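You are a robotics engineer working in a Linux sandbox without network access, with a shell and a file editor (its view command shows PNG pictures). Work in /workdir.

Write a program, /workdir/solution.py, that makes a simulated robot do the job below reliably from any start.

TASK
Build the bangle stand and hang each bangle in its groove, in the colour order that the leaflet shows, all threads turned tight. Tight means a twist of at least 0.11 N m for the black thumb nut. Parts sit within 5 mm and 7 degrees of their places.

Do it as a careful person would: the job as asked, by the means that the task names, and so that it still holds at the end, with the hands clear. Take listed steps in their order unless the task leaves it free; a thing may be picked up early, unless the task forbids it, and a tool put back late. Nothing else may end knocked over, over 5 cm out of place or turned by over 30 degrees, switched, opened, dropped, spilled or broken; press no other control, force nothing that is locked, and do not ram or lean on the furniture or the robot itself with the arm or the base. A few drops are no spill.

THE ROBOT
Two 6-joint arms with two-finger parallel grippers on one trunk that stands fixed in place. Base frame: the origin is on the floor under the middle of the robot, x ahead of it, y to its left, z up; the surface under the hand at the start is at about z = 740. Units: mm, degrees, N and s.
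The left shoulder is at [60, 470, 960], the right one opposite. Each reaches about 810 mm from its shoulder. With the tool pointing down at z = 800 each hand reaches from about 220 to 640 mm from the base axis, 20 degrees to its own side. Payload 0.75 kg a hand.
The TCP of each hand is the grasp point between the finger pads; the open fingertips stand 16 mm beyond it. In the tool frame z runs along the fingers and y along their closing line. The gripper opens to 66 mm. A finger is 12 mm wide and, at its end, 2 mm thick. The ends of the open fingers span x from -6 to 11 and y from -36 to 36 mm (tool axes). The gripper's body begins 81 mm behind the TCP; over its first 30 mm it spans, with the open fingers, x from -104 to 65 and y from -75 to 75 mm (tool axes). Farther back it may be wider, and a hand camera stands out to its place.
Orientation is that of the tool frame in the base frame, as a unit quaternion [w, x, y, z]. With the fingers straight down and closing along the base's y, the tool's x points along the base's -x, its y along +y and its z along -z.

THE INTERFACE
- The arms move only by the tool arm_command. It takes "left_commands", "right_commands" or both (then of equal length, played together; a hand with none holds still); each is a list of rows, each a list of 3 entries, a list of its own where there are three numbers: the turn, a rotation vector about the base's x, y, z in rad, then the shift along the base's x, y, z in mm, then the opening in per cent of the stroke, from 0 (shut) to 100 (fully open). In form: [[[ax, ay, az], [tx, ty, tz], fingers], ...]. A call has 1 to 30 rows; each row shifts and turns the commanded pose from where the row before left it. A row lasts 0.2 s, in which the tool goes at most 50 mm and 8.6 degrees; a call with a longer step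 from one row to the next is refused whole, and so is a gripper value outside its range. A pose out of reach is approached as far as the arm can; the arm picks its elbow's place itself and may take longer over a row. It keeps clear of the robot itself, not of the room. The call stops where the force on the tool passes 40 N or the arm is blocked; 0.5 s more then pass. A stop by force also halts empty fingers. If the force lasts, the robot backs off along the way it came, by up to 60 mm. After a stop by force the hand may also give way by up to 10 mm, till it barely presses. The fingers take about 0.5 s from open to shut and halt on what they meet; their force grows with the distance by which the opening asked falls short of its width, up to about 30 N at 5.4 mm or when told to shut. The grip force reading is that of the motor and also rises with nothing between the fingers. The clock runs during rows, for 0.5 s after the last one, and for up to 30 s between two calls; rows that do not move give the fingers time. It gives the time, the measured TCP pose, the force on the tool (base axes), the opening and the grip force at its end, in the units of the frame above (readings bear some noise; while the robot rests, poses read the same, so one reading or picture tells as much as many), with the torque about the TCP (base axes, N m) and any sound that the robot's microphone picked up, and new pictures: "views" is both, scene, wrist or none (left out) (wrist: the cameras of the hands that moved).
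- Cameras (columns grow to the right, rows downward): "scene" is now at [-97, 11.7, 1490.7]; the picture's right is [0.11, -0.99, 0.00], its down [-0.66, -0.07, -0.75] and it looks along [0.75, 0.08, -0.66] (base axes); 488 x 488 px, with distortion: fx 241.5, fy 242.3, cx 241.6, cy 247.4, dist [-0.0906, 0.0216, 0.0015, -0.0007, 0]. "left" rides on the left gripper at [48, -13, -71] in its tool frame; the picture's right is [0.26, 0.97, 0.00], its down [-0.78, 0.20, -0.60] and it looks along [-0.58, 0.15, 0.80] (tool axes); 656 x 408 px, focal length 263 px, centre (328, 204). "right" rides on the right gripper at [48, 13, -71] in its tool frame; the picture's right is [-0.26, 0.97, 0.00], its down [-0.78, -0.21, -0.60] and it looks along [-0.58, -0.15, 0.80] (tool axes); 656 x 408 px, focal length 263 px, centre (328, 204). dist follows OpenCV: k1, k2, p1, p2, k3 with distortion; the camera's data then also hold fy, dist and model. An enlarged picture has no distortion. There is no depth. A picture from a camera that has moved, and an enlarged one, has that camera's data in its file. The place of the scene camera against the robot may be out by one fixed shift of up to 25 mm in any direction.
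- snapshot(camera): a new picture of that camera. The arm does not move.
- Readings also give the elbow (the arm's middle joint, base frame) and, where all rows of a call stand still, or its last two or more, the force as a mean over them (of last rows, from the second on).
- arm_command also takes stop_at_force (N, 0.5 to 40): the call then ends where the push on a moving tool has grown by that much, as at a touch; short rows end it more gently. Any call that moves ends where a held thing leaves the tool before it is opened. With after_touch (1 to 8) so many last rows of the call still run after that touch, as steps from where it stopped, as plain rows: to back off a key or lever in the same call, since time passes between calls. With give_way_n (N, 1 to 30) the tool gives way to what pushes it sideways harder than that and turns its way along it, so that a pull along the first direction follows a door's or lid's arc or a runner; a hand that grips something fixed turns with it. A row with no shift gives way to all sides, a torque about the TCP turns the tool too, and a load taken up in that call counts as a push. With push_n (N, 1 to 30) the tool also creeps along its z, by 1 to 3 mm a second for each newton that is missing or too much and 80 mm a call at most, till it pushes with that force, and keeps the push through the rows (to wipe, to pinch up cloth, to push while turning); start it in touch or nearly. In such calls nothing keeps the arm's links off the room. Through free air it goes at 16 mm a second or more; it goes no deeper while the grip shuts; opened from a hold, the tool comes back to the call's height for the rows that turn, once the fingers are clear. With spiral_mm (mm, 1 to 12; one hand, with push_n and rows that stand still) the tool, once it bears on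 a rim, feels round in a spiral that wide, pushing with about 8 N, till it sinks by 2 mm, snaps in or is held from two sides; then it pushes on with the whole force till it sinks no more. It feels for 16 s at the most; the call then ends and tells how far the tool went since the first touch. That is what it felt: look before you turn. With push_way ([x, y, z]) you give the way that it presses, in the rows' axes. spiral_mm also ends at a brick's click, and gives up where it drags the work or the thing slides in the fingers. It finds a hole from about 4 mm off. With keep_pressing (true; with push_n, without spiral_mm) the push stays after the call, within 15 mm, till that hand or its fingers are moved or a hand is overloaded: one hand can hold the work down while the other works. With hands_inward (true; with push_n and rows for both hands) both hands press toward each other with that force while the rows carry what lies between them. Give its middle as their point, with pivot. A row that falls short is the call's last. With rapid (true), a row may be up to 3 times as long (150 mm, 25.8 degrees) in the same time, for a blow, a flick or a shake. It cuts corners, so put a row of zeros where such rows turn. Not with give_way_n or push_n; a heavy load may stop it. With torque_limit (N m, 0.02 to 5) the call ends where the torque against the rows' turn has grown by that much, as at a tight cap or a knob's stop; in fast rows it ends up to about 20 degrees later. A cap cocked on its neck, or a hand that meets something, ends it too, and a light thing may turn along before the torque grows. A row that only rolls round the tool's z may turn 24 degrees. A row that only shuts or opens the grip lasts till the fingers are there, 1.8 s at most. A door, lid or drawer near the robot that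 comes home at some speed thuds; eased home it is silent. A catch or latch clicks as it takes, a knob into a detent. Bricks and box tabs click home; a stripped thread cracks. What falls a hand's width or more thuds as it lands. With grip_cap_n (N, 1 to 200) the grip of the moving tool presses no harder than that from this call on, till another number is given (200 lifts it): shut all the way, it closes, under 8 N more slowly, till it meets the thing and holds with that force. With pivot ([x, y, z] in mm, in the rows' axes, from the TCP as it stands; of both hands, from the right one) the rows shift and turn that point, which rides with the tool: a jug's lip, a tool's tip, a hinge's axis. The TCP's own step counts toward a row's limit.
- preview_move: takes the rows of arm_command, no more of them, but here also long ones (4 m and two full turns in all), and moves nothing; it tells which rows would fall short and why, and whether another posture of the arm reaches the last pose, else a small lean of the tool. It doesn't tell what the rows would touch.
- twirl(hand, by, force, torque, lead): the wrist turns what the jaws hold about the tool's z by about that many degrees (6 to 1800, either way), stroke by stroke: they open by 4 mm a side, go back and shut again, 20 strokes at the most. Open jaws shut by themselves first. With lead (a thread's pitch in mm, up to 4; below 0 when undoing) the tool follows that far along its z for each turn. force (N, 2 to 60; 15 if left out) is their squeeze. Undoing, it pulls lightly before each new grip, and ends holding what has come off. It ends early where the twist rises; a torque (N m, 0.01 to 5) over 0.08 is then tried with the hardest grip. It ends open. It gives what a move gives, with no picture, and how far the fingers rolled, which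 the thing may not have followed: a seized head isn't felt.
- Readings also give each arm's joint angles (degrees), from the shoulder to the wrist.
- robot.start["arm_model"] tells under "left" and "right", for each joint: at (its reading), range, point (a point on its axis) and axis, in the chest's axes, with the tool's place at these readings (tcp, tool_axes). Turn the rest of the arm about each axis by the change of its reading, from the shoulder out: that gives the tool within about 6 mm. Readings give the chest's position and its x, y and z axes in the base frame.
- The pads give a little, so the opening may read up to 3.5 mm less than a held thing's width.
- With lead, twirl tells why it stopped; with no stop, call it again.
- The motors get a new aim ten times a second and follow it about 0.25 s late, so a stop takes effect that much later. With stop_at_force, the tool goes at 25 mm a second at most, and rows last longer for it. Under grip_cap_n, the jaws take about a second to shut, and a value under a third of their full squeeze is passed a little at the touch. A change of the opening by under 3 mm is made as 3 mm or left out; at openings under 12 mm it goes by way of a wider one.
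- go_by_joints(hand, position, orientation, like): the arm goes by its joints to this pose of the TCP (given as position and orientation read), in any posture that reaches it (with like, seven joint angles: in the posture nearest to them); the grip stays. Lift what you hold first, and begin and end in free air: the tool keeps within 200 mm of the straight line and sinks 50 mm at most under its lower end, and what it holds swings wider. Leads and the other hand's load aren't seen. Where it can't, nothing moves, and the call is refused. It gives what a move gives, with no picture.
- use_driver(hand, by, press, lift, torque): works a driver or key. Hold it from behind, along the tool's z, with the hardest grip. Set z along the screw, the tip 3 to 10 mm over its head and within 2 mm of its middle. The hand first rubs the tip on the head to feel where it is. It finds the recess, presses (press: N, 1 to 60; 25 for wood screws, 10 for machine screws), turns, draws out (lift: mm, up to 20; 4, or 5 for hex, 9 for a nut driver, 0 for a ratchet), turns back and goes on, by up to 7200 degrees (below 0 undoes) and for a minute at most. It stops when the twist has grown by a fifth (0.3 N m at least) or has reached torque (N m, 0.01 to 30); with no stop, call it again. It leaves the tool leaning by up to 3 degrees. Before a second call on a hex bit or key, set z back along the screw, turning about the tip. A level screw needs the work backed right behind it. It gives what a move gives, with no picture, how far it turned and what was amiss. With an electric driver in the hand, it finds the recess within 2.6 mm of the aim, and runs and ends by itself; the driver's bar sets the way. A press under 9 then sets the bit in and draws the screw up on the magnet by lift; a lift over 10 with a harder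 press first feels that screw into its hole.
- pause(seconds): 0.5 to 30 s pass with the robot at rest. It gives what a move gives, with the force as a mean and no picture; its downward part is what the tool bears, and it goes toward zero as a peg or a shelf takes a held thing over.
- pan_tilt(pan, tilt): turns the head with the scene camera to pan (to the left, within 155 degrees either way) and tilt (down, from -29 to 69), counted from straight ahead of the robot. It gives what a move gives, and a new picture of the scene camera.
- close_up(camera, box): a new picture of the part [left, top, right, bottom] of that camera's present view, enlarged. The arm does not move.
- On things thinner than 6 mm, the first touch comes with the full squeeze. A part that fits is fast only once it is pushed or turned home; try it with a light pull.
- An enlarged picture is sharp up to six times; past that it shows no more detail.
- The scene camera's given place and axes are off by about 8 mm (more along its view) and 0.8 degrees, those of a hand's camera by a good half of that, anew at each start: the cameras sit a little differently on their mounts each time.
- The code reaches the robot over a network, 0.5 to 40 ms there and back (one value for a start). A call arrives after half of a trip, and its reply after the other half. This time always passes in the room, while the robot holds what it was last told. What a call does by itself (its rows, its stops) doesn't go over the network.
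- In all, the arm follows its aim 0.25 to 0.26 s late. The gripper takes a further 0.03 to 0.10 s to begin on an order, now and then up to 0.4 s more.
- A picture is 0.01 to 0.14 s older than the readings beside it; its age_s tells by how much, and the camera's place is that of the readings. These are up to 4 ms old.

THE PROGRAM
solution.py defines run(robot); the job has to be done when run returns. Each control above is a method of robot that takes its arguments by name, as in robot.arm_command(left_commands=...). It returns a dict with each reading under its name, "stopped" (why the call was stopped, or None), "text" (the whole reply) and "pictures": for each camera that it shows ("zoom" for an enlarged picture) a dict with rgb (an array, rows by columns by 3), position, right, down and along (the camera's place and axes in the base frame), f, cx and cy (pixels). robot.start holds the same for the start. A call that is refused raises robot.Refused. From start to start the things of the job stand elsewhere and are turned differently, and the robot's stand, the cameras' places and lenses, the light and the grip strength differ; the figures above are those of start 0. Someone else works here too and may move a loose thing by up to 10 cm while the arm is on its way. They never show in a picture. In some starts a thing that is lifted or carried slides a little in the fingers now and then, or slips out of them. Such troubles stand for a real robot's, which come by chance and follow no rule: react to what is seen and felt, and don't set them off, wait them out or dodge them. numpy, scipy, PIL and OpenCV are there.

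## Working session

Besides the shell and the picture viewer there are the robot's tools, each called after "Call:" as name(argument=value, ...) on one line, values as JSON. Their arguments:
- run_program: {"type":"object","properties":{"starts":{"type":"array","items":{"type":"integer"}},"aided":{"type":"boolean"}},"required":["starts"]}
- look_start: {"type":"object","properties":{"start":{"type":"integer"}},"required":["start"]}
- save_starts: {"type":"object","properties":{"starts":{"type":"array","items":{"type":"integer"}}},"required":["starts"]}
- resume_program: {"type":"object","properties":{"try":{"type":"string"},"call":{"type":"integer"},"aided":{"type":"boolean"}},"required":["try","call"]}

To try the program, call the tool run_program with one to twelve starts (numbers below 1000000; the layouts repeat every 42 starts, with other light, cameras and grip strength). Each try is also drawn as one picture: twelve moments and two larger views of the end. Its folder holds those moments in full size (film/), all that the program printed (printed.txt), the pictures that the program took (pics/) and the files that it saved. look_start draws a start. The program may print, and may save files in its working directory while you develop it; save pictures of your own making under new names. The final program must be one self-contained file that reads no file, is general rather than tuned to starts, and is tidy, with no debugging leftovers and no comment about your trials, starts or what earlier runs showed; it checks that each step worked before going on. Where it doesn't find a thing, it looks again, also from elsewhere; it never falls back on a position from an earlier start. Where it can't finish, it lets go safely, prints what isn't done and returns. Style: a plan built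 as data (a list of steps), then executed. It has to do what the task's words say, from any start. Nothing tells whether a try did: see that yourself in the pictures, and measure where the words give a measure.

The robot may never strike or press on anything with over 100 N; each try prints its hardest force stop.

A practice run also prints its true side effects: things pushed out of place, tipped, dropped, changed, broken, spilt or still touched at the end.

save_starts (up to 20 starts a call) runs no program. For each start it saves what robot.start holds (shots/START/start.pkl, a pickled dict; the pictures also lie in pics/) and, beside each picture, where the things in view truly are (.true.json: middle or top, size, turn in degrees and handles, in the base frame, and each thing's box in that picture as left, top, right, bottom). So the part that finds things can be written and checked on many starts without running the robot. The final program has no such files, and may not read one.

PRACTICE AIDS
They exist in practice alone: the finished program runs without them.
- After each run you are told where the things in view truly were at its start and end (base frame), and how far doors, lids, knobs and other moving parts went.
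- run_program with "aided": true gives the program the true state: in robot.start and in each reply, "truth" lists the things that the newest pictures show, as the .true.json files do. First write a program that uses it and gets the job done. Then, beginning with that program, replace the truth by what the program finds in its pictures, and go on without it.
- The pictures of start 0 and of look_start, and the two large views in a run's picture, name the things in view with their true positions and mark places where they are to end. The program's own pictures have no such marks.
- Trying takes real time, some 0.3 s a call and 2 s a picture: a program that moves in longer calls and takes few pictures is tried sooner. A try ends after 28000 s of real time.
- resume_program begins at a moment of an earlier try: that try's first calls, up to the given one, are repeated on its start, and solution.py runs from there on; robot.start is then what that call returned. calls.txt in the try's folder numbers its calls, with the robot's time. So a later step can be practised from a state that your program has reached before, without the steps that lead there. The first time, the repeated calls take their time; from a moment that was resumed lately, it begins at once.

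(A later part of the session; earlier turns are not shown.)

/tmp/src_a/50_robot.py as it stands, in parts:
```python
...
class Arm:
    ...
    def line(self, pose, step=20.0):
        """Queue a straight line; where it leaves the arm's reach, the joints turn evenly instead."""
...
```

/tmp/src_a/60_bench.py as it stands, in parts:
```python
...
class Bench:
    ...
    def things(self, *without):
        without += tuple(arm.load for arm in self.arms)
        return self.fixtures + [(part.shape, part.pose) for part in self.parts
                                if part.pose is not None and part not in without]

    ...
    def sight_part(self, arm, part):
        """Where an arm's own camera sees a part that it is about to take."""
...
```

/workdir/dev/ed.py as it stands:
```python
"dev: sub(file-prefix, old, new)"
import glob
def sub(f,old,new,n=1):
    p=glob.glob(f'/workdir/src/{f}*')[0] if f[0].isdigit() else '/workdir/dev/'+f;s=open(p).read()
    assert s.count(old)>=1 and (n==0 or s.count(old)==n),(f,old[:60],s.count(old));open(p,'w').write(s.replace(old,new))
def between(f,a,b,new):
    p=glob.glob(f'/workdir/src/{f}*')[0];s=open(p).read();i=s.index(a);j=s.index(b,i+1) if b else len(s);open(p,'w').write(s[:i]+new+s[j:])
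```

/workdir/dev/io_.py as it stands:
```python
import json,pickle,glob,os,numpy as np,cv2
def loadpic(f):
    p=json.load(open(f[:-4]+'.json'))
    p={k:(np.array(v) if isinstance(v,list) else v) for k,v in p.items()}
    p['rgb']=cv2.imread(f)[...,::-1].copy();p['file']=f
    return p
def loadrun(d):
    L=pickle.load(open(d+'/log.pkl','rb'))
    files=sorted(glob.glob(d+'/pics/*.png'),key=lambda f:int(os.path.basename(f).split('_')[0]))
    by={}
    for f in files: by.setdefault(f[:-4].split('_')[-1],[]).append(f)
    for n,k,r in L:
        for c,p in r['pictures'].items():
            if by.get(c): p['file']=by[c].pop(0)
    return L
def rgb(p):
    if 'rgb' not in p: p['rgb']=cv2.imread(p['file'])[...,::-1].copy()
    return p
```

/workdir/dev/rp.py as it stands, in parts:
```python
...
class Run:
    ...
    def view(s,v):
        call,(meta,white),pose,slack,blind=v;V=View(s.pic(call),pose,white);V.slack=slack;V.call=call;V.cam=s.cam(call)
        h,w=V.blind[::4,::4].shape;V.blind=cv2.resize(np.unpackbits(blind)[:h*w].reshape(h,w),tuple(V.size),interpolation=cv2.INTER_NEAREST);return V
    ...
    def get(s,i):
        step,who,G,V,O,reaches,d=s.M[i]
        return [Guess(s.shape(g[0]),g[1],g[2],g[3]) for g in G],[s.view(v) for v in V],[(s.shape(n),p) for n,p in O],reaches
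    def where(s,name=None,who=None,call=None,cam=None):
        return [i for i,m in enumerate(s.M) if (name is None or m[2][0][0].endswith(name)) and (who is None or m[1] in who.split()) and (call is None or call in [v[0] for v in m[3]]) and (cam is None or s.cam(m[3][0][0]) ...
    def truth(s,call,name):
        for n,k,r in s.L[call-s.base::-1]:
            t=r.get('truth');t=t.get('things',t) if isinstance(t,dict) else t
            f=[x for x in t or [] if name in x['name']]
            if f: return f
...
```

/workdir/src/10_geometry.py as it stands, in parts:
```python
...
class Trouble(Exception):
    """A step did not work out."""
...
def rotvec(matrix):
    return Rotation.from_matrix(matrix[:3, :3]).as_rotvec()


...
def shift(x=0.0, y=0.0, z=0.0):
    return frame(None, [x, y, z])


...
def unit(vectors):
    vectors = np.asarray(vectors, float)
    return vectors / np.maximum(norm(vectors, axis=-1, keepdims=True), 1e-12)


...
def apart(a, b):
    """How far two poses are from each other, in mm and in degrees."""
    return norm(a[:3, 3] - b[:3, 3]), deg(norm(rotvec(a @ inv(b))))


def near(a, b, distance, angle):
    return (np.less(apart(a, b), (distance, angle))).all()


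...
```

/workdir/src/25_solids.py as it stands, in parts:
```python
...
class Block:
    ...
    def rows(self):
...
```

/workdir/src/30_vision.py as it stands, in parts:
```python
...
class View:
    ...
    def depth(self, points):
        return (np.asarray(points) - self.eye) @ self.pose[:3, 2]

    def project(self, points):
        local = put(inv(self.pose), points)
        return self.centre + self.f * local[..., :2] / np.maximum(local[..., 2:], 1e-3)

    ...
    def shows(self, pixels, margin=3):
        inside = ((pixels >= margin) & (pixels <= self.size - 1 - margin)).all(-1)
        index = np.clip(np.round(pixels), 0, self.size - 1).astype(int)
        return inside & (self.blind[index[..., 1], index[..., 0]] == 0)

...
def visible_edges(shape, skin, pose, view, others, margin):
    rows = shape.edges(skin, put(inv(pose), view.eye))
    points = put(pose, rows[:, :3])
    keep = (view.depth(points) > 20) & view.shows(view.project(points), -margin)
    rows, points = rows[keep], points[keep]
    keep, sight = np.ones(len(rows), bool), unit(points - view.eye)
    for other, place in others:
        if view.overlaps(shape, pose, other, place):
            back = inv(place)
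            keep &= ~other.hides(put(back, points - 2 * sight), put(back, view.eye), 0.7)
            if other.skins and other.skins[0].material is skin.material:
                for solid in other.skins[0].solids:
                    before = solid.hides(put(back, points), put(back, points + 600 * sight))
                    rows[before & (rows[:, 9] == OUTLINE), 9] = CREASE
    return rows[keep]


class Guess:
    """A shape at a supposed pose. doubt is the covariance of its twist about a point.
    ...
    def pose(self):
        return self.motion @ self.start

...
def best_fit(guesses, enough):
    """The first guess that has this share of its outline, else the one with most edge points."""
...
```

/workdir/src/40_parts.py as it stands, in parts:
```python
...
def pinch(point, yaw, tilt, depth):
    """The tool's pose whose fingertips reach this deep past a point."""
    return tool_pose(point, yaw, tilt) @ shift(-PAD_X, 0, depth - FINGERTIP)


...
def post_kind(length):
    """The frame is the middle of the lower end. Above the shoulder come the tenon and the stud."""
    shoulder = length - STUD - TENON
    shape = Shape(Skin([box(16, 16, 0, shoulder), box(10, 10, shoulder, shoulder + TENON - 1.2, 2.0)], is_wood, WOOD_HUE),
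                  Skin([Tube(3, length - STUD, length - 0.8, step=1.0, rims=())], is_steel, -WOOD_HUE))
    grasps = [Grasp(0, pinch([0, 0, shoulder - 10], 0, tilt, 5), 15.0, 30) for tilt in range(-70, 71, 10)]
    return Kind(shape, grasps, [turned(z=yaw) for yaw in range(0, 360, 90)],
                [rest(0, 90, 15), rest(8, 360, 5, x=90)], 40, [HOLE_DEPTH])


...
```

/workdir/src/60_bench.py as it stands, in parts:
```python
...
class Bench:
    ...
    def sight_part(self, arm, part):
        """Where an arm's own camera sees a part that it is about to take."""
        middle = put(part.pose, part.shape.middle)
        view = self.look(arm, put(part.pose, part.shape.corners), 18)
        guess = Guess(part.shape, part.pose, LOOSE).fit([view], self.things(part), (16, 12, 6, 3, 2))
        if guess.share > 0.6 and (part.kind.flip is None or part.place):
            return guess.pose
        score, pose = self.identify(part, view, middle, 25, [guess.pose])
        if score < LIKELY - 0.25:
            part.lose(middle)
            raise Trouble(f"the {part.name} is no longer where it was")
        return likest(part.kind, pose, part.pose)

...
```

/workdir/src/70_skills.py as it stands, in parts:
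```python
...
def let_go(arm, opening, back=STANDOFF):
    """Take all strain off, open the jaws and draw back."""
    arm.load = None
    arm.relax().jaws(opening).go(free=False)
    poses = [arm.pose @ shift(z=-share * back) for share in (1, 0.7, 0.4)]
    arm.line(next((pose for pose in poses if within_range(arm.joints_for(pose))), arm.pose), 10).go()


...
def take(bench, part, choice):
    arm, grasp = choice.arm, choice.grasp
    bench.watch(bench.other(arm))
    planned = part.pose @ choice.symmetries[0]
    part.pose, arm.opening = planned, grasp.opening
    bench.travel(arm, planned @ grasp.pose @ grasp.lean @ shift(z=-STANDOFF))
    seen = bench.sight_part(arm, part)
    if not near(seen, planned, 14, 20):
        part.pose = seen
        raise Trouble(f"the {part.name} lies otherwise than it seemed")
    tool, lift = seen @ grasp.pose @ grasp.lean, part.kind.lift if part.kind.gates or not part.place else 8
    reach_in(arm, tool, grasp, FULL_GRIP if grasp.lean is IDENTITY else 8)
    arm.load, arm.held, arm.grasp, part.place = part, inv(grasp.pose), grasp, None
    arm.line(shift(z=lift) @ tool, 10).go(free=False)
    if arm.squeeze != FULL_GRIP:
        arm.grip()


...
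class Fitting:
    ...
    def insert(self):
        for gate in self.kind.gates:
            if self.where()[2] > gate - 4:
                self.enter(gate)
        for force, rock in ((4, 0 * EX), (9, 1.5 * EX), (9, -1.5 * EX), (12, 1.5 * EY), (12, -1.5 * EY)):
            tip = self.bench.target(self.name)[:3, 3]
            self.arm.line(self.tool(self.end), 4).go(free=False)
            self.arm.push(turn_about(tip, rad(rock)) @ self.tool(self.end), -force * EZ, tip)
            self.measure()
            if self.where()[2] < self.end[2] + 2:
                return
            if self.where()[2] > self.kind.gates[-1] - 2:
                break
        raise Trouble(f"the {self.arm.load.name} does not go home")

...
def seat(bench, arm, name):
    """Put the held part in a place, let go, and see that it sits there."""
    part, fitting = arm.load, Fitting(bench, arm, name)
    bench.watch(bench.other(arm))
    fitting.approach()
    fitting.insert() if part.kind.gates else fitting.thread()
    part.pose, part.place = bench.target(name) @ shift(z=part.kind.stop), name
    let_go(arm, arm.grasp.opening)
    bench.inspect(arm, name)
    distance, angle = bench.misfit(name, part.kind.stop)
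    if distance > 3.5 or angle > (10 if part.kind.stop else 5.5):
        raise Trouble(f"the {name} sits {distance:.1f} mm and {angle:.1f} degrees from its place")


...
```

View /tmp/m.jpg

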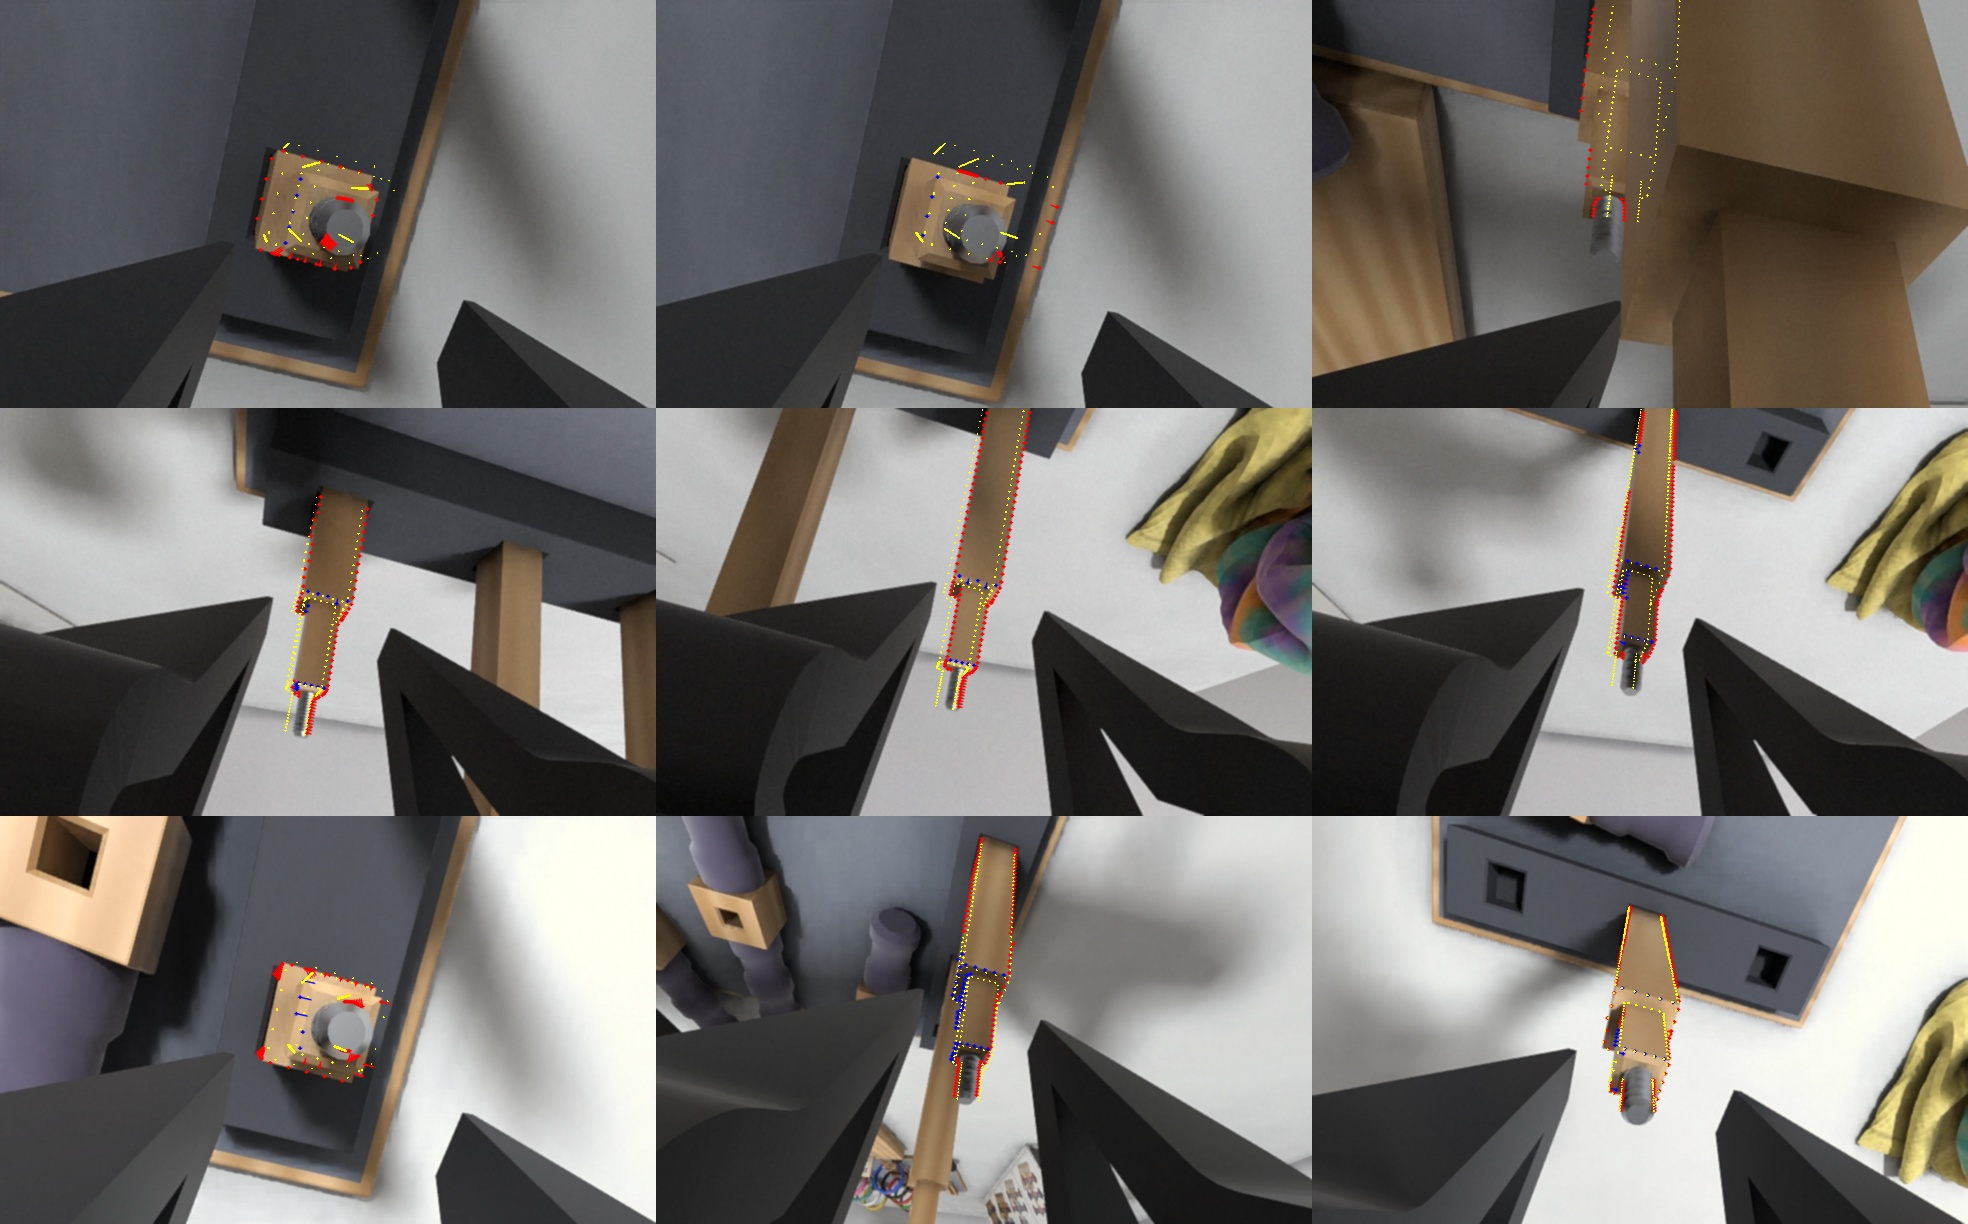

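```bash
cd /workdir/dev; python - <<'E'
from rp import *
R=Run('029_start88')
for c in range(169,175):
    n,k,r=R.L[c];print(c,n,len(k.get('left_commands',[])),r.get('left_position'),r.get('left_contact_force'),r.get('left_moment'),r.get('left_width'),(r.get('stopped') or '')[:50])
    t=R.truth(c,'post')
print([(x['name'],x.get('middle'),x.get('turn')) for x in R.truth(165,'post')])
print(R.truth(165,'post')[0])
E
cat mock.py | head -150
```

```text
169 arm_command 3 [557.5, 287.1, 805.0] [0.7, -0.3, -0.2] [-0.03, 0.06, 0.02] 30.1 
170 arm_command 1 [557.4, 287.9, 803.0] [3.4, -1.4, 0.2] [-0.03, 0.0, -0.02] 30.1 
171 arm_command 1 [556.7, 288.3, 802.5] [2.6, -2.1, 0.8] [0.06, 0.2, 0.32] 16.0 
172 arm_command 5 [549.5, 288.3, 830.1] [-0.6, -0.5, -7.2] [-0.2, -0.05, 0.3] 15.0 
173 close_up 0 None None None None 
174 arm_command 30 [498.0, 160.2, 859.6] [0.9, 0.0, -1.3] [0.03, 0.0, -0.03] 0.0 stopped in row 13 (left hand): the held thing left
[('short post', None, None), ('middling post', None, None), ('tall post', None, None)]
{'name': 'short post', 'centre': [561.0, 288.0, 801.0], 'size': [16.0, 16.0, 102.0], 'yaw': -106.0, 'tilt': 0, 'foot_top_z': [750.0, 852.0]}
"dev: a kinematic stand-in for the robot, with a ray-cast renderer"
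from lib import *
import lib,time,json,pickle
COL={'red':(190,40,40),'orange':(225,110,25),'yellow':(215,180,30),'green':(60,140,55),'teal':(30,135,135),'blue':(45,85,190),'purple':(120,55,160),'pink':(225,110,160),'white':(225,225,222),'black':(32,32,34)}
WOOD=(200,155,105)
def colour_of(skin,name):
    m=skin.material
    if 'bangle' in name: return COL[name.split()[0]]
    return {is_wood:WOOD,is_black:(34,34,36),is_steel:(170,172,176),is_cream:(225,215,190),is_velvet:(84,72,92)}[m]
LIGHT=unit([-.35,.3,.9])
def hit(solid,o,d):
    if isinstance(solid,Block):
        dn=d@solid.normals.T;dn=np.where(np.abs(dn)<1e-9,1e-9,dn);t=(solid.limits-solid.normals@o)/dn
        e=np.where(dn<0,t,-1e9);k=e.argmax(1);t0=e.max(1);t1=np.where(dn>0,t,1e9).min(1)
        return np.where((t1>t0)&(t0>1),t0,np.inf),solid.normals[k]
    ax=solid.axis;of,df=solid.flat(o),solid.flat(d);a=np.maximum((df**2).sum(1),1e-12);b=df@of;da=d@ax;da=np.where(np.abs(da)<1e-9,1e-9,da);oa=o@ax
    T=np.full(len(d),np.inf);N=np.zeros_like(d)
    for r,sg in((solid.radius,-1),(solid.bore,1)):
        if r:
            disc=b*b-a*(of@of-r*r);t=(-b+sg*np.sqrt(np.maximum(disc,0)))/a;z=oa+t*da
            ok=(disc>0)&(z>solid.low)&(z<solid.high)&(t>1)&(t<T);T[ok]=t[ok];N[ok]=-sg*(of+df[ok]*t[ok,None])/r
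    for z,sg in((solid.low,-1),(solid.high,1)):
        t=(z-oa)/da;rr=norm(of+df*t[:,None],axis=1);ok=(rr<solid.radius)&(rr>=solid.bore)&(t>1)&(t<T);T[ok]=t[ok];N[ok]=sg*ax
    return T,N
class Body:
    def __init__(s,name,pose): s.name,s.pose,s.kind,s.shape,s.on=name,pose,KINDS[name],KINDS[name].shape,None;s.turns=0.
class Hand:
    def __init__(s,hand,rng):
        s.hand=hand;s.err=rng.normal(size=25)*ERROR_SD*.7;s.err[14:19]*=.6;s.err[6:9]=np.clip(s.err[6:9],-12,12);s.err[11:14]*=.3
        s.mount=frame(np.array([[.26*-SIDE[hand],.97,0],[-.78,.2*-SIDE[hand],-.6],[-.58,.15*-SIDE[hand],.8]]).T,[47.8,12.8*SIDE[hand],-70.7])
        u,_,v=np.linalg.svd(s.mount[:3,:3]);s.mount[:3,:3]=u@v
        s.q=solve_joints(hand,tool_pose([360,100,1030] if hand=='left' else [390,-270,1010]));s.cmd=links(hand,s.q+SAG*gravity_torque(hand,s.q))[-1]
        s.width=66.;s.load=None;s.mz=0.;s.inside=None;s.stick=STICK*rng.uniform(.85,1.15,6);s.rel=None
    def tool(s,q=None): return true_links(s.hand,s.q if q is None else q,s.err)[-1]
    def ik(s,T):
        r=links(s.hand,s.q)[-1];q=s.q
        for _ in range(4):
            r=r@inv(s.tool(q))@T;q2=solve_joints(s.hand,r)
            if q2 is None: return q
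            q=q2
        return q
class Refused(Exception): pass
class Mock:
    Refused=Refused
    def __init__(s,seed,trouble=0.,verbose=False):
        s.rng=rng=np.random.default_rng(seed);s.seed=seed;s.t=0;s.calls=0;s.pics=0;s.notes=[];s.trouble=trouble;s.verbose=verbose;s.mock_time=0;s.step=''
        T=truth(seed);get=lambda n:[t for t in T if t['name']==n]
        f=get('bangle stand foot')[0];s.foot=Body('foot',level([*f['centre'][:2],FOOT_TOP],f['yaw']+90));s.bodies=[s.foot]
        tr=[]
        for n,off in(('tall post',-102),('red bangle',-11)):
            t=get(n)[0];tr.append(level([*t['centre'][:2],TRAY_FLOOR],t['yaw']+90)@shift(off))
        s.trays=L,R=tr;s.edge=30+50*round((json.load(open('/workdir/dev/edges.json'))[str(seed%42)]-27)/50)
        for n,sl in zip(('short','tall','middling'),POST_SLOTS): s.bodies.append(Body(n+' post',L@sl))
        for n in('long','short'):
            for t in get(n+' velvet roll'): s.bodies.append(Body(n+' roll',level(t['centre'],t['yaw']+90)))
        for c,sl in zip('purple green red black blue yellow white teal pink orange'.split(),RACK_SLOTS): s.bodies.append(Body(c+' bangle',R@sl@turned(x=3)))
        s.bodies.append(Body('sign',R@SIGN_SLOTS[0]))
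        s.leaf=level([R[0,3]+225+rng.uniform(0,30),R[1,3]+rng.uniform(20,90),TABLE],rng.uniform(0,12))
        s.fix=[(TRAY,L),(POST_HOLDER,L),(TRAY,R),(RACK,R),(SIGN_HOLDER,R),(LEAFLET,s.leaf)]
        for i in range(3): b=Body('nut',None);s.drop(b,R[:3,3],175,[0]*2+[1]);s.bodies.append(b)
        s.hands={h:Hand(h,rng) for h in SIDE}
        s.head=frame(np.array([[.11,-.99,0],[-.66,-.07,-.75],[.75,.08,-.66]]).T,[-97,11.7,1490.7]);u,_,v=np.linalg.svd(s.head[:3,:3]);s.head[:3,:3]=u@v
        s.head_told=frame(None,rng.normal(size=3)*5)@turn_about(s.head[:3,3],rad(rng.normal(size=3)*.4))@s.head
        s.cache=None;s.start=s.reply();s.start['pictures']={c:s.picture(c) for c in('scene','left','right')};s.moved=False
    def ground(s,p):
        for sh,P in s.fix+[(FOOT,s.foot.pose)]:
            if sh in(TRAY,FOOT) and (np.abs(put(inv(P),p)[:2])<sh.corners[2,:2]).all(): return P[2,3]
        return TABLE
    def drop(s,b,near,r,rests):
        sp=Space(s.fix+[(o.shape,o.pose) for o in s.bodies if o is not b])
        for i in range(3000):
            p=near+np.r_[s.rng.uniform(-1,1,2)*(r+i/20),0];p[2]=s.ground(p);rest_=b.kind.rests[min(s.rng.choice(rests),len(b.kind.rests)-1)][0]
            P=level(p,s.rng.uniform(0,360))@shift(*-put(rest_,b.shape.middle)[:2])@rest_;c=put(P,b.shape.corners)
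            if c[:,0].min()>s.edge+10 and c[:,1].min()>-500 and (r>100 or norm((p-SHOULDER['right' if p[1]<0 else 'left'])[:2])<660) and (r<100 or (np.abs(put(inv(s.trays[1]),p)[:2]-[25,0])<[135,145]).all()) and sp.gap(b.shape,shift(z=9)@P)>8 and all(s.ground(x)<=p[2] for x in c[::4]): break
        b.pose,b.on=P,None;s.cache=None
    def note(s,t):
        t=f'[{s.step}] {t}'
        if t not in s.notes[-3:]:
            s.notes.append(t)
            if s.verbose: print('   MOCK',round(s.t),t)
    def arm_bodies(s,h):
        fr=true_links(h.hand,h.q,h.err);return [(fingers(round(h.width)),fr[-1]),(PALM[h.hand],fr[-1]),(ARM_LINK,fr[2]),(ARM_LINK,fr[1])]
    def picture(s,cam,box_=None):
        t0=time.process_time();s.pics+=1
        if cam=='scene': P=s.head;told=s.head_told;W,H,f=488,488,241.5
        else:
            h=s.hands[cam];P=h.tool()@h.mount@frame(rot(h.err[19:22]),h.err[22:25]);told=links(cam,h.q)[-1]@h.mount;W,H,f=656,408,263.
        cx,cy=W/2,H/2
        if box_:
            l,t,r,b=box_;assert 0<=l<r<=W+1e-6 and 0<=t<b<=H+1e-6,box_
            z=W/(r-l);f*=z;cx=(cx-l)*z;cy=(cy-t)*z
        u,v=np.meshgrid(np.arange(W)+.5,np.arange(H)+.5);d=np.stack([(u-cx)/f,(v-cy)/f,np.ones_like(u)],-1)@P[:3,:3].T;o=P[:3,3]
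        T=np.where(d[...,2]<-1e-3,(TABLE-o[2])/np.minimum(d[...,2],-1e-3),1e5);X=o+d*T[...,None]
        img=np.where((X[...,:1]>s.edge),np.array([205.,205,203]),np.array([45.,45,48]));img[X[...,0]>s.edge+800]=170
        items=[(b.name,b.shape,b.pose) for b in s.bodies]+[('',sh,p) for sh,p in s.fix if sh is not RACK]
        for n,h in s.hands.items(): items+=[('',sh,p) for sh,p in s.arm_bodies(h)[:1 if n==cam else 4]]
        for name,sh,pose in items:
            C=inv(P)@pose;oo=put(inv(pose),o)
            for sk in sh.skins or [Skin(sh.hull,None)]:
                for so in sk.solids:
                    c=put(C,so.corners)
                    if c[:,2].max()<5: continue
                    if c[:,2].min()<5: x0,y0,x1,y1=0,0,W,H
                    else:
                        px=c[:,:2]/c[:,2:]*f+[cx,cy];x0,y0=np.clip(px.min(0)-3,0,[W,H]).astype(int);x1,y1=np.clip(px.max(0)+3,0,[W,H]).astype(int)
                    if x1<=x0 or y1<=y0: continue
                    sl=np.s_[y0:y1,x0:x1];dd=d[sl].reshape(-1,3)@pose[:3,:3];t,n=hit(so,oo,dd);ok=t<T[sl].ravel()
                    if not ok.any(): continue
                    p=oo+dd[ok]*t[ok,None];n=n[ok]
                    if sh is TRAY: col=np.where(((np.abs(p[:,:2])-TRAY_HALF).max(1)>-5)[:,None],WOOD,(92,94,102)).astype(float)
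                    elif sh is LEAFLET: col=np.where((p[:,2:]<3),60.,np.where(((p[:,1:2]//9+p[:,2:]//11)%3==0)&(np.abs(p[:,1:2])<200)&(p[:,2:]>25),190,290.))*np.ones(3)
                    else: col=np.tile(colour_of(sk,name),(len(p),1)).astype(float)
                    if sh is FOOT:
                        for x in HOLE_X.values(): col[(np.abs(p[:,:2]-[x,0]).max(1)<8.8)&(p[:,2]>-.1)]*=.3
                        col[(np.abs(p[:,0]-SLOT_X)<2.6)&(np.abs(p[:,1])<34)&(p[:,2]>-.1)]*=.25
                    if 'roll' in name and sk.material is is_wood: col[np.abs(p[:,:2]).max(1)<5.8]*=.3
                    col*=(.62+.42*np.clip(n@pose[:3,:3].T@LIGHT,0,1))[:,None]
                    m=ok.reshape(y1-y0,x1-x0);img[sl][m]=col;T[sl][m]=t[ok]
        img=cv2.GaussianBlur(img.astype(np.float32),(0,0),.7)+s.rng.standard_normal(img.shape,np.float32)*2
        s.mock_time+=time.process_time()-t0
        return dict(rgb=np.clip(img,0,255).astype(np.uint8),position=told[:3,3],right=told[:3,0],down=told[:3,1],along=told[:3,2],f=f,cx=cx,cy=cy)
    def snapshot(s,camera): s.calls+=1;return {'pictures':{camera:s.picture(camera)}}
    def close_up(s,camera,box): s.calls+=1;return {'pictures':{'zoom':s.picture(camera,box)}}
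    def reply(s,stopped=None):
        r={'stopped':stopped,'t':s.t,'pictures':{},'text':''}
        for n,h in s.hands.items():
            T=links(n,h.q)[-1];x,y,z,w=Rotation.from_matrix(T[:3,:3]).as_quat()
            r.update({n+'_position':T[:3,3].round(1),n+'_orientation':np.round([w,x,y,z],3),n+'_width':round(h.width-(.8 if h.load else 0),1),n+'_moment':[0,0,h.mz+s.rng.normal()*.03],n+'_contact_force':[0,0,0],n+'_joint angles':np.insert(deg(h.q).round(1),2,0)})
        return r
    def sockets(s,b):
        out=[]
        for n,pl in PLACES.items():
            if pl.part.split()[-1]==b.name.split()[-1] and b.kind.gates:
                par=s.foot if pl.parent=='foot' else next((o for o in s.bodies if o.on==pl.parent),None)
                if par: out.append((n,par.pose@pl.offset))
        return out
    def constrain(s,h):
        b=h.load;T=h.tool();P=T@h.rel
        if b is s.foot:
            G=level(P[:3,3]*[1,1,0]+[0,0,FOOT_TOP],yaw_of(P[:3,0]));dist,ang=apart(b.pose,G);k=np.hypot(dist/13,ang/5.5)
            if k>1: b.pose=blend(b.pose,G,1-1/k);s.cache=None
            g=Space(s.fix+[(o.shape,o.pose) for o in s.bodies if o is not b and not o.on]).gap(FOOT,shift(z=2)@b.pose)
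            if g<-1: s.note('foot rubs %d'%g)
            h.q=h.ik(b.pose@inv(h.rel));return
        if b.name=='nut' and b.on and h.turning:
            return
        for n,S in s.sockets(b):
            tip=b.shape.corners[:,2].min();l=put(inv(S),P[:3,3]);lt=put(inv(S),P[:3,3]+tip*np.sign(P[2,2])*P[:3,2]);lat=norm(lt[:2])
            if lat>14 or l[2]>b.kind.gates[0]+1: continue
            floor=b.kind.stop
```

```bash
cd /workdir/dev; python - <<'E'
from ed import *
sub('30','''    keep = (view.depth(points) > 20) & view.shows(view.project(points), -margin)
''','''    end_on = np.abs((unit(points - view.eye) @ pose[:3, :3] * rows[:, 3:6]).sum(1)) > 0.97
    keep = (view.depth(points) > 20) & view.shows(view.project(points), -margin) & ~end_on
''')
sub('40','''    grasps = [Grasp(0, pinch([0, 0, shoulder - 10], 0, tilt, 5), 15.0, 30) for tilt in range(-70, 71, 10)]
''','''    grasps = [Grasp(1.5 * (10 <= tilt <= 30), pinch([0, 0, shoulder - 10], 0, tilt, 5), 15.0, 30)
              for tilt in range(-70, 71, 10)]
''')
sub('40','''    """The frame is the middle of the lower end. Above the shoulder come the tenon and the stud."""''','''    """The frame is the middle of the lower end. Above the shoulder come the tenon and the stud.

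    Grasps from which the hand's camera sees it end on cost more.
    """''')
sub('60','''        guess = Guess(part.shape, part.pose, LOOSE).fit([view], self.things(part), (16, 12, 6, 3, 2))
        if guess.share > 0.6 and (part.kind.flip is None or part.place):
            return guess.pose
''','''        starts = [shift(*view.pose[:3, :2] @ offset) @ part.pose for offset in product((0, -3.5, 3.5), repeat=2)]
        guess = best_fit((Guess(part.shape, start, LOOSE).fit([view], self.things(part), (10, 6, 3, 2))
                          for start in starts), 0.75)
        if guess.share > 0.5 and (part.kind.flip is None or part.place):
            return guess.pose
''')
sub('70','''    seen = bench.sight_part(arm, part)
    if not near(seen, planned, 14, 20):
        part.pose = seen
        raise''','''    part.pose = seen = bench.sight_part(arm, part)
    if not near(seen, planned, 14, 20):
        raise''')
sub('70','''    arm.load, arm.held, arm.grasp, part.place = part, inv(grasp.pose), grasp, None
    arm.line(shift(z=lift) @ tool, 10).go(free=False)
''','''    arm.load, arm.held, arm.grasp = part, inv(grasp.pose), grasp
    if apart(arm.line(shift(z=lift) @ tool, 10).go(free=False).pose, shift(z=lift) @ tool)[0] > 11:
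        arm.line(tool, 10).go(free=False)
        let_go(arm, grasp.opening)
        raise Trouble(f"the {part.name} does not come free")
    part.place = None
''')
sub('70','''        for force, rock in ((4, 0 * EX), (9, 1.5 * EX), (9, -1.5 * EX), (12, 1.5 * EY), (12, -1.5 * EY)):
''','''        for force, rock, enough in ((4, 0 * EX, 2), (9, 1.5 * EX, 2.5), (9, -1.5 * EX, 3),
                                    (12, 1.5 * EY, 3.5), (12, -1.5 * EY, 4)):
''')
sub('70','''self.end[2] + 2:''','''self.end[2] + enough:''')
sub('70','''    if distance > 3.5 or angle''','''    if distance > 4.2 or angle''')
E
cat > t_r3.py <<'E'
from rp import *
from itertools import product
for run in ('029_start88','029_start93','029_start126','029_start90'):
    R=Run(run)
    for i in R.where(name='post'):
        m=R.M[i]
        if len(m[2])==1 and m[5]==(16,12,6,3,2):
            G,V,O,re=R.get(i);g=G[0];view=V[0]
            starts = [shift(*view.pose[:3, :2] @ offset) @ g.start for offset in product((0, -3.5, 3.5), repeat=2)]
            b = best_fit((Guess(g.shape, start, LOOSE).fit([view], O, (10, 6, 3, 2)) for start in starts), 0.75)
            print(run,V[0].call,m[2][0][0],round(b.share,2),b.count,np.round(apart(b.pose,g.start),1),np.round(deg(rotvec(b.pose@inv(g.start))),1))
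E
python t_r3.py; (timeout 500 python t_mock.py 9 > /tmp/mk9.txt 2>&1 &) ; timeout 500 python t_mock.py 0 | tail -30
```

```text
029_start88 154 short post 0.65 26 [1.2 1.6] [ 1.1 -1.1 -0.1]
029_start88 165 short post 0.68 26 [7.3 1. ] [-0.2  0.1 -1. ]
029_start88 196 short post 0.45 51 [9.4 2.1] [ 0.8  1.8 -0.8]
029_start93 184 short post 0.66 82 [2.1 2.8] [-0.   1.3  2.5]
029_start93 223 middling post 0.75 111 [3.  2.5] [-0.1  0.4  2.5]
029_start93 256 tall post 0.77 133 [2.4 1.2] [-0.1  0.6  1. ]
029_start126 231 short post 0.64 23 [2.2 1.4] [-1.4  0.2 -0.1]
029_start126 273 middling post 0.84 120 [4.1 4.1] [-0.7 -0.7  4. ]
029_start126 314 tall post 0.78 83 [0.9 0.5] [0.2 0.1 0.5]
029_start90 208 short post 0.67 78 [2.6 2.6] [ 0.1 -0.7  2.5]
029_start90 229 short post 0.7 85 [2.6 1.4] [0.8 1.  0.6]
Trying to put the top nut in its place: the nut lies otherwise than it seemed
0 OK foot [346.  40.] 70 edge 230 t 801 cpu 82 calls 855 pics 446
     [turn the middle nut tight] nut off centre by 4
```

```bash
cd /workdir; cat /tmp/mk9.txt | tail; cat solution.py; rm -rf /tmp/snap; mkdir -p /tmp/snap; cd dev; head -12 lib.py; cat t_mock.py; (nohup nice python t_mock.py 1 2 3 5 8 10 13 16 17 19 20 23 > /tmp/mkA.txt 2>&1 &)
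```

```text
9 OK foot [372.  10.] 86 edge 280 t 825 cpu 71 calls 845 pics 433
import sys; sys.path.insert(0,'/workdir/dev')
from trial import trial
run=trial(budget=3000)
"dev: the library as a module"
import glob
import os
for _f in sorted(glob.glob('/workdir/src/*.py')):
  if os.path.basename(_f)<os.environ.get('UPTO','99'): exec(compile(open(_f).read(),_f,'exec'))
np.set_printoptions(precision=2,suppress=True,linewidth=170)
def draw(view,items=(),fit=None,sc=1,others=()):
    im=cv2.resize(np.clip(view.image,0,255).astype(np.uint8)[...,::-1],None,fx=sc,fy=sc,interpolation=cv2.INTER_CUBIC)
    def dot(u,c):
        u=(u+.5)*sc-.5
        if np.abs(u).max()<5000: cv2.circle(im,(int(round(u[0]*8)),int(round(u[1]*8))),5,c,-1,cv2.LINE_AA,3)
    for shape,pose in items:
import os;os.environ['OMP_NUM_THREADS']=os.environ['OPENBLAS_NUM_THREADS']='1'
from mock import *
import sys,traceback
cv2.setNumThreads(1)
V='-v' in sys.argv;TR=float(os.environ.get('TR',0));STOP=os.environ.get('STOP')
for seed in [int(a) for a in sys.argv[1:] if a.isdigit()]:
    m=Mock(seed,TR,V);b=Bench(m);t0=time.process_time();ok=True
    try:
        for st in PLAN+[LAST_STEP]:
            m.step=st.title.replace('put the ','put ').replace(' in its place','');t,c,p,mt=m.t,time.process_time(),m.pics,m.mock_time
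            ok=carry_out(b,st,Refused)
            if V: print(f'{m.step}: {m.t-t:.0f}s cpu {time.process_time()-c-(m.mock_time-mt):.1f} pics {m.pics-p}',flush=True)
            if not ok or (STOP and STOP in st.title): break
    except Exception: traceback.print_exc();ok=False
    F=m.foot.pose;bad=m.verdict()
    print(seed,'OK' if not bad else 'BAD '+m.step+' %d'%len(bad),f'foot {F[:2,3].round()} {yaw_of(F[:3,0]):.0f} edge {m.edge:.0f} t {m.t:.0f} cpu {time.process_time()-t0-m.mock_time:.0f} calls {m.calls} pics {m.pics}',flush=True)
    if not V:
        for n in m.notes[:12]: print('    ',n)
    if not ok: cv2.imwrite(f'/tmp/fail{seed}.png',m.picture('scene',[120,150,400,430])['rgb'][...,::-1])
```

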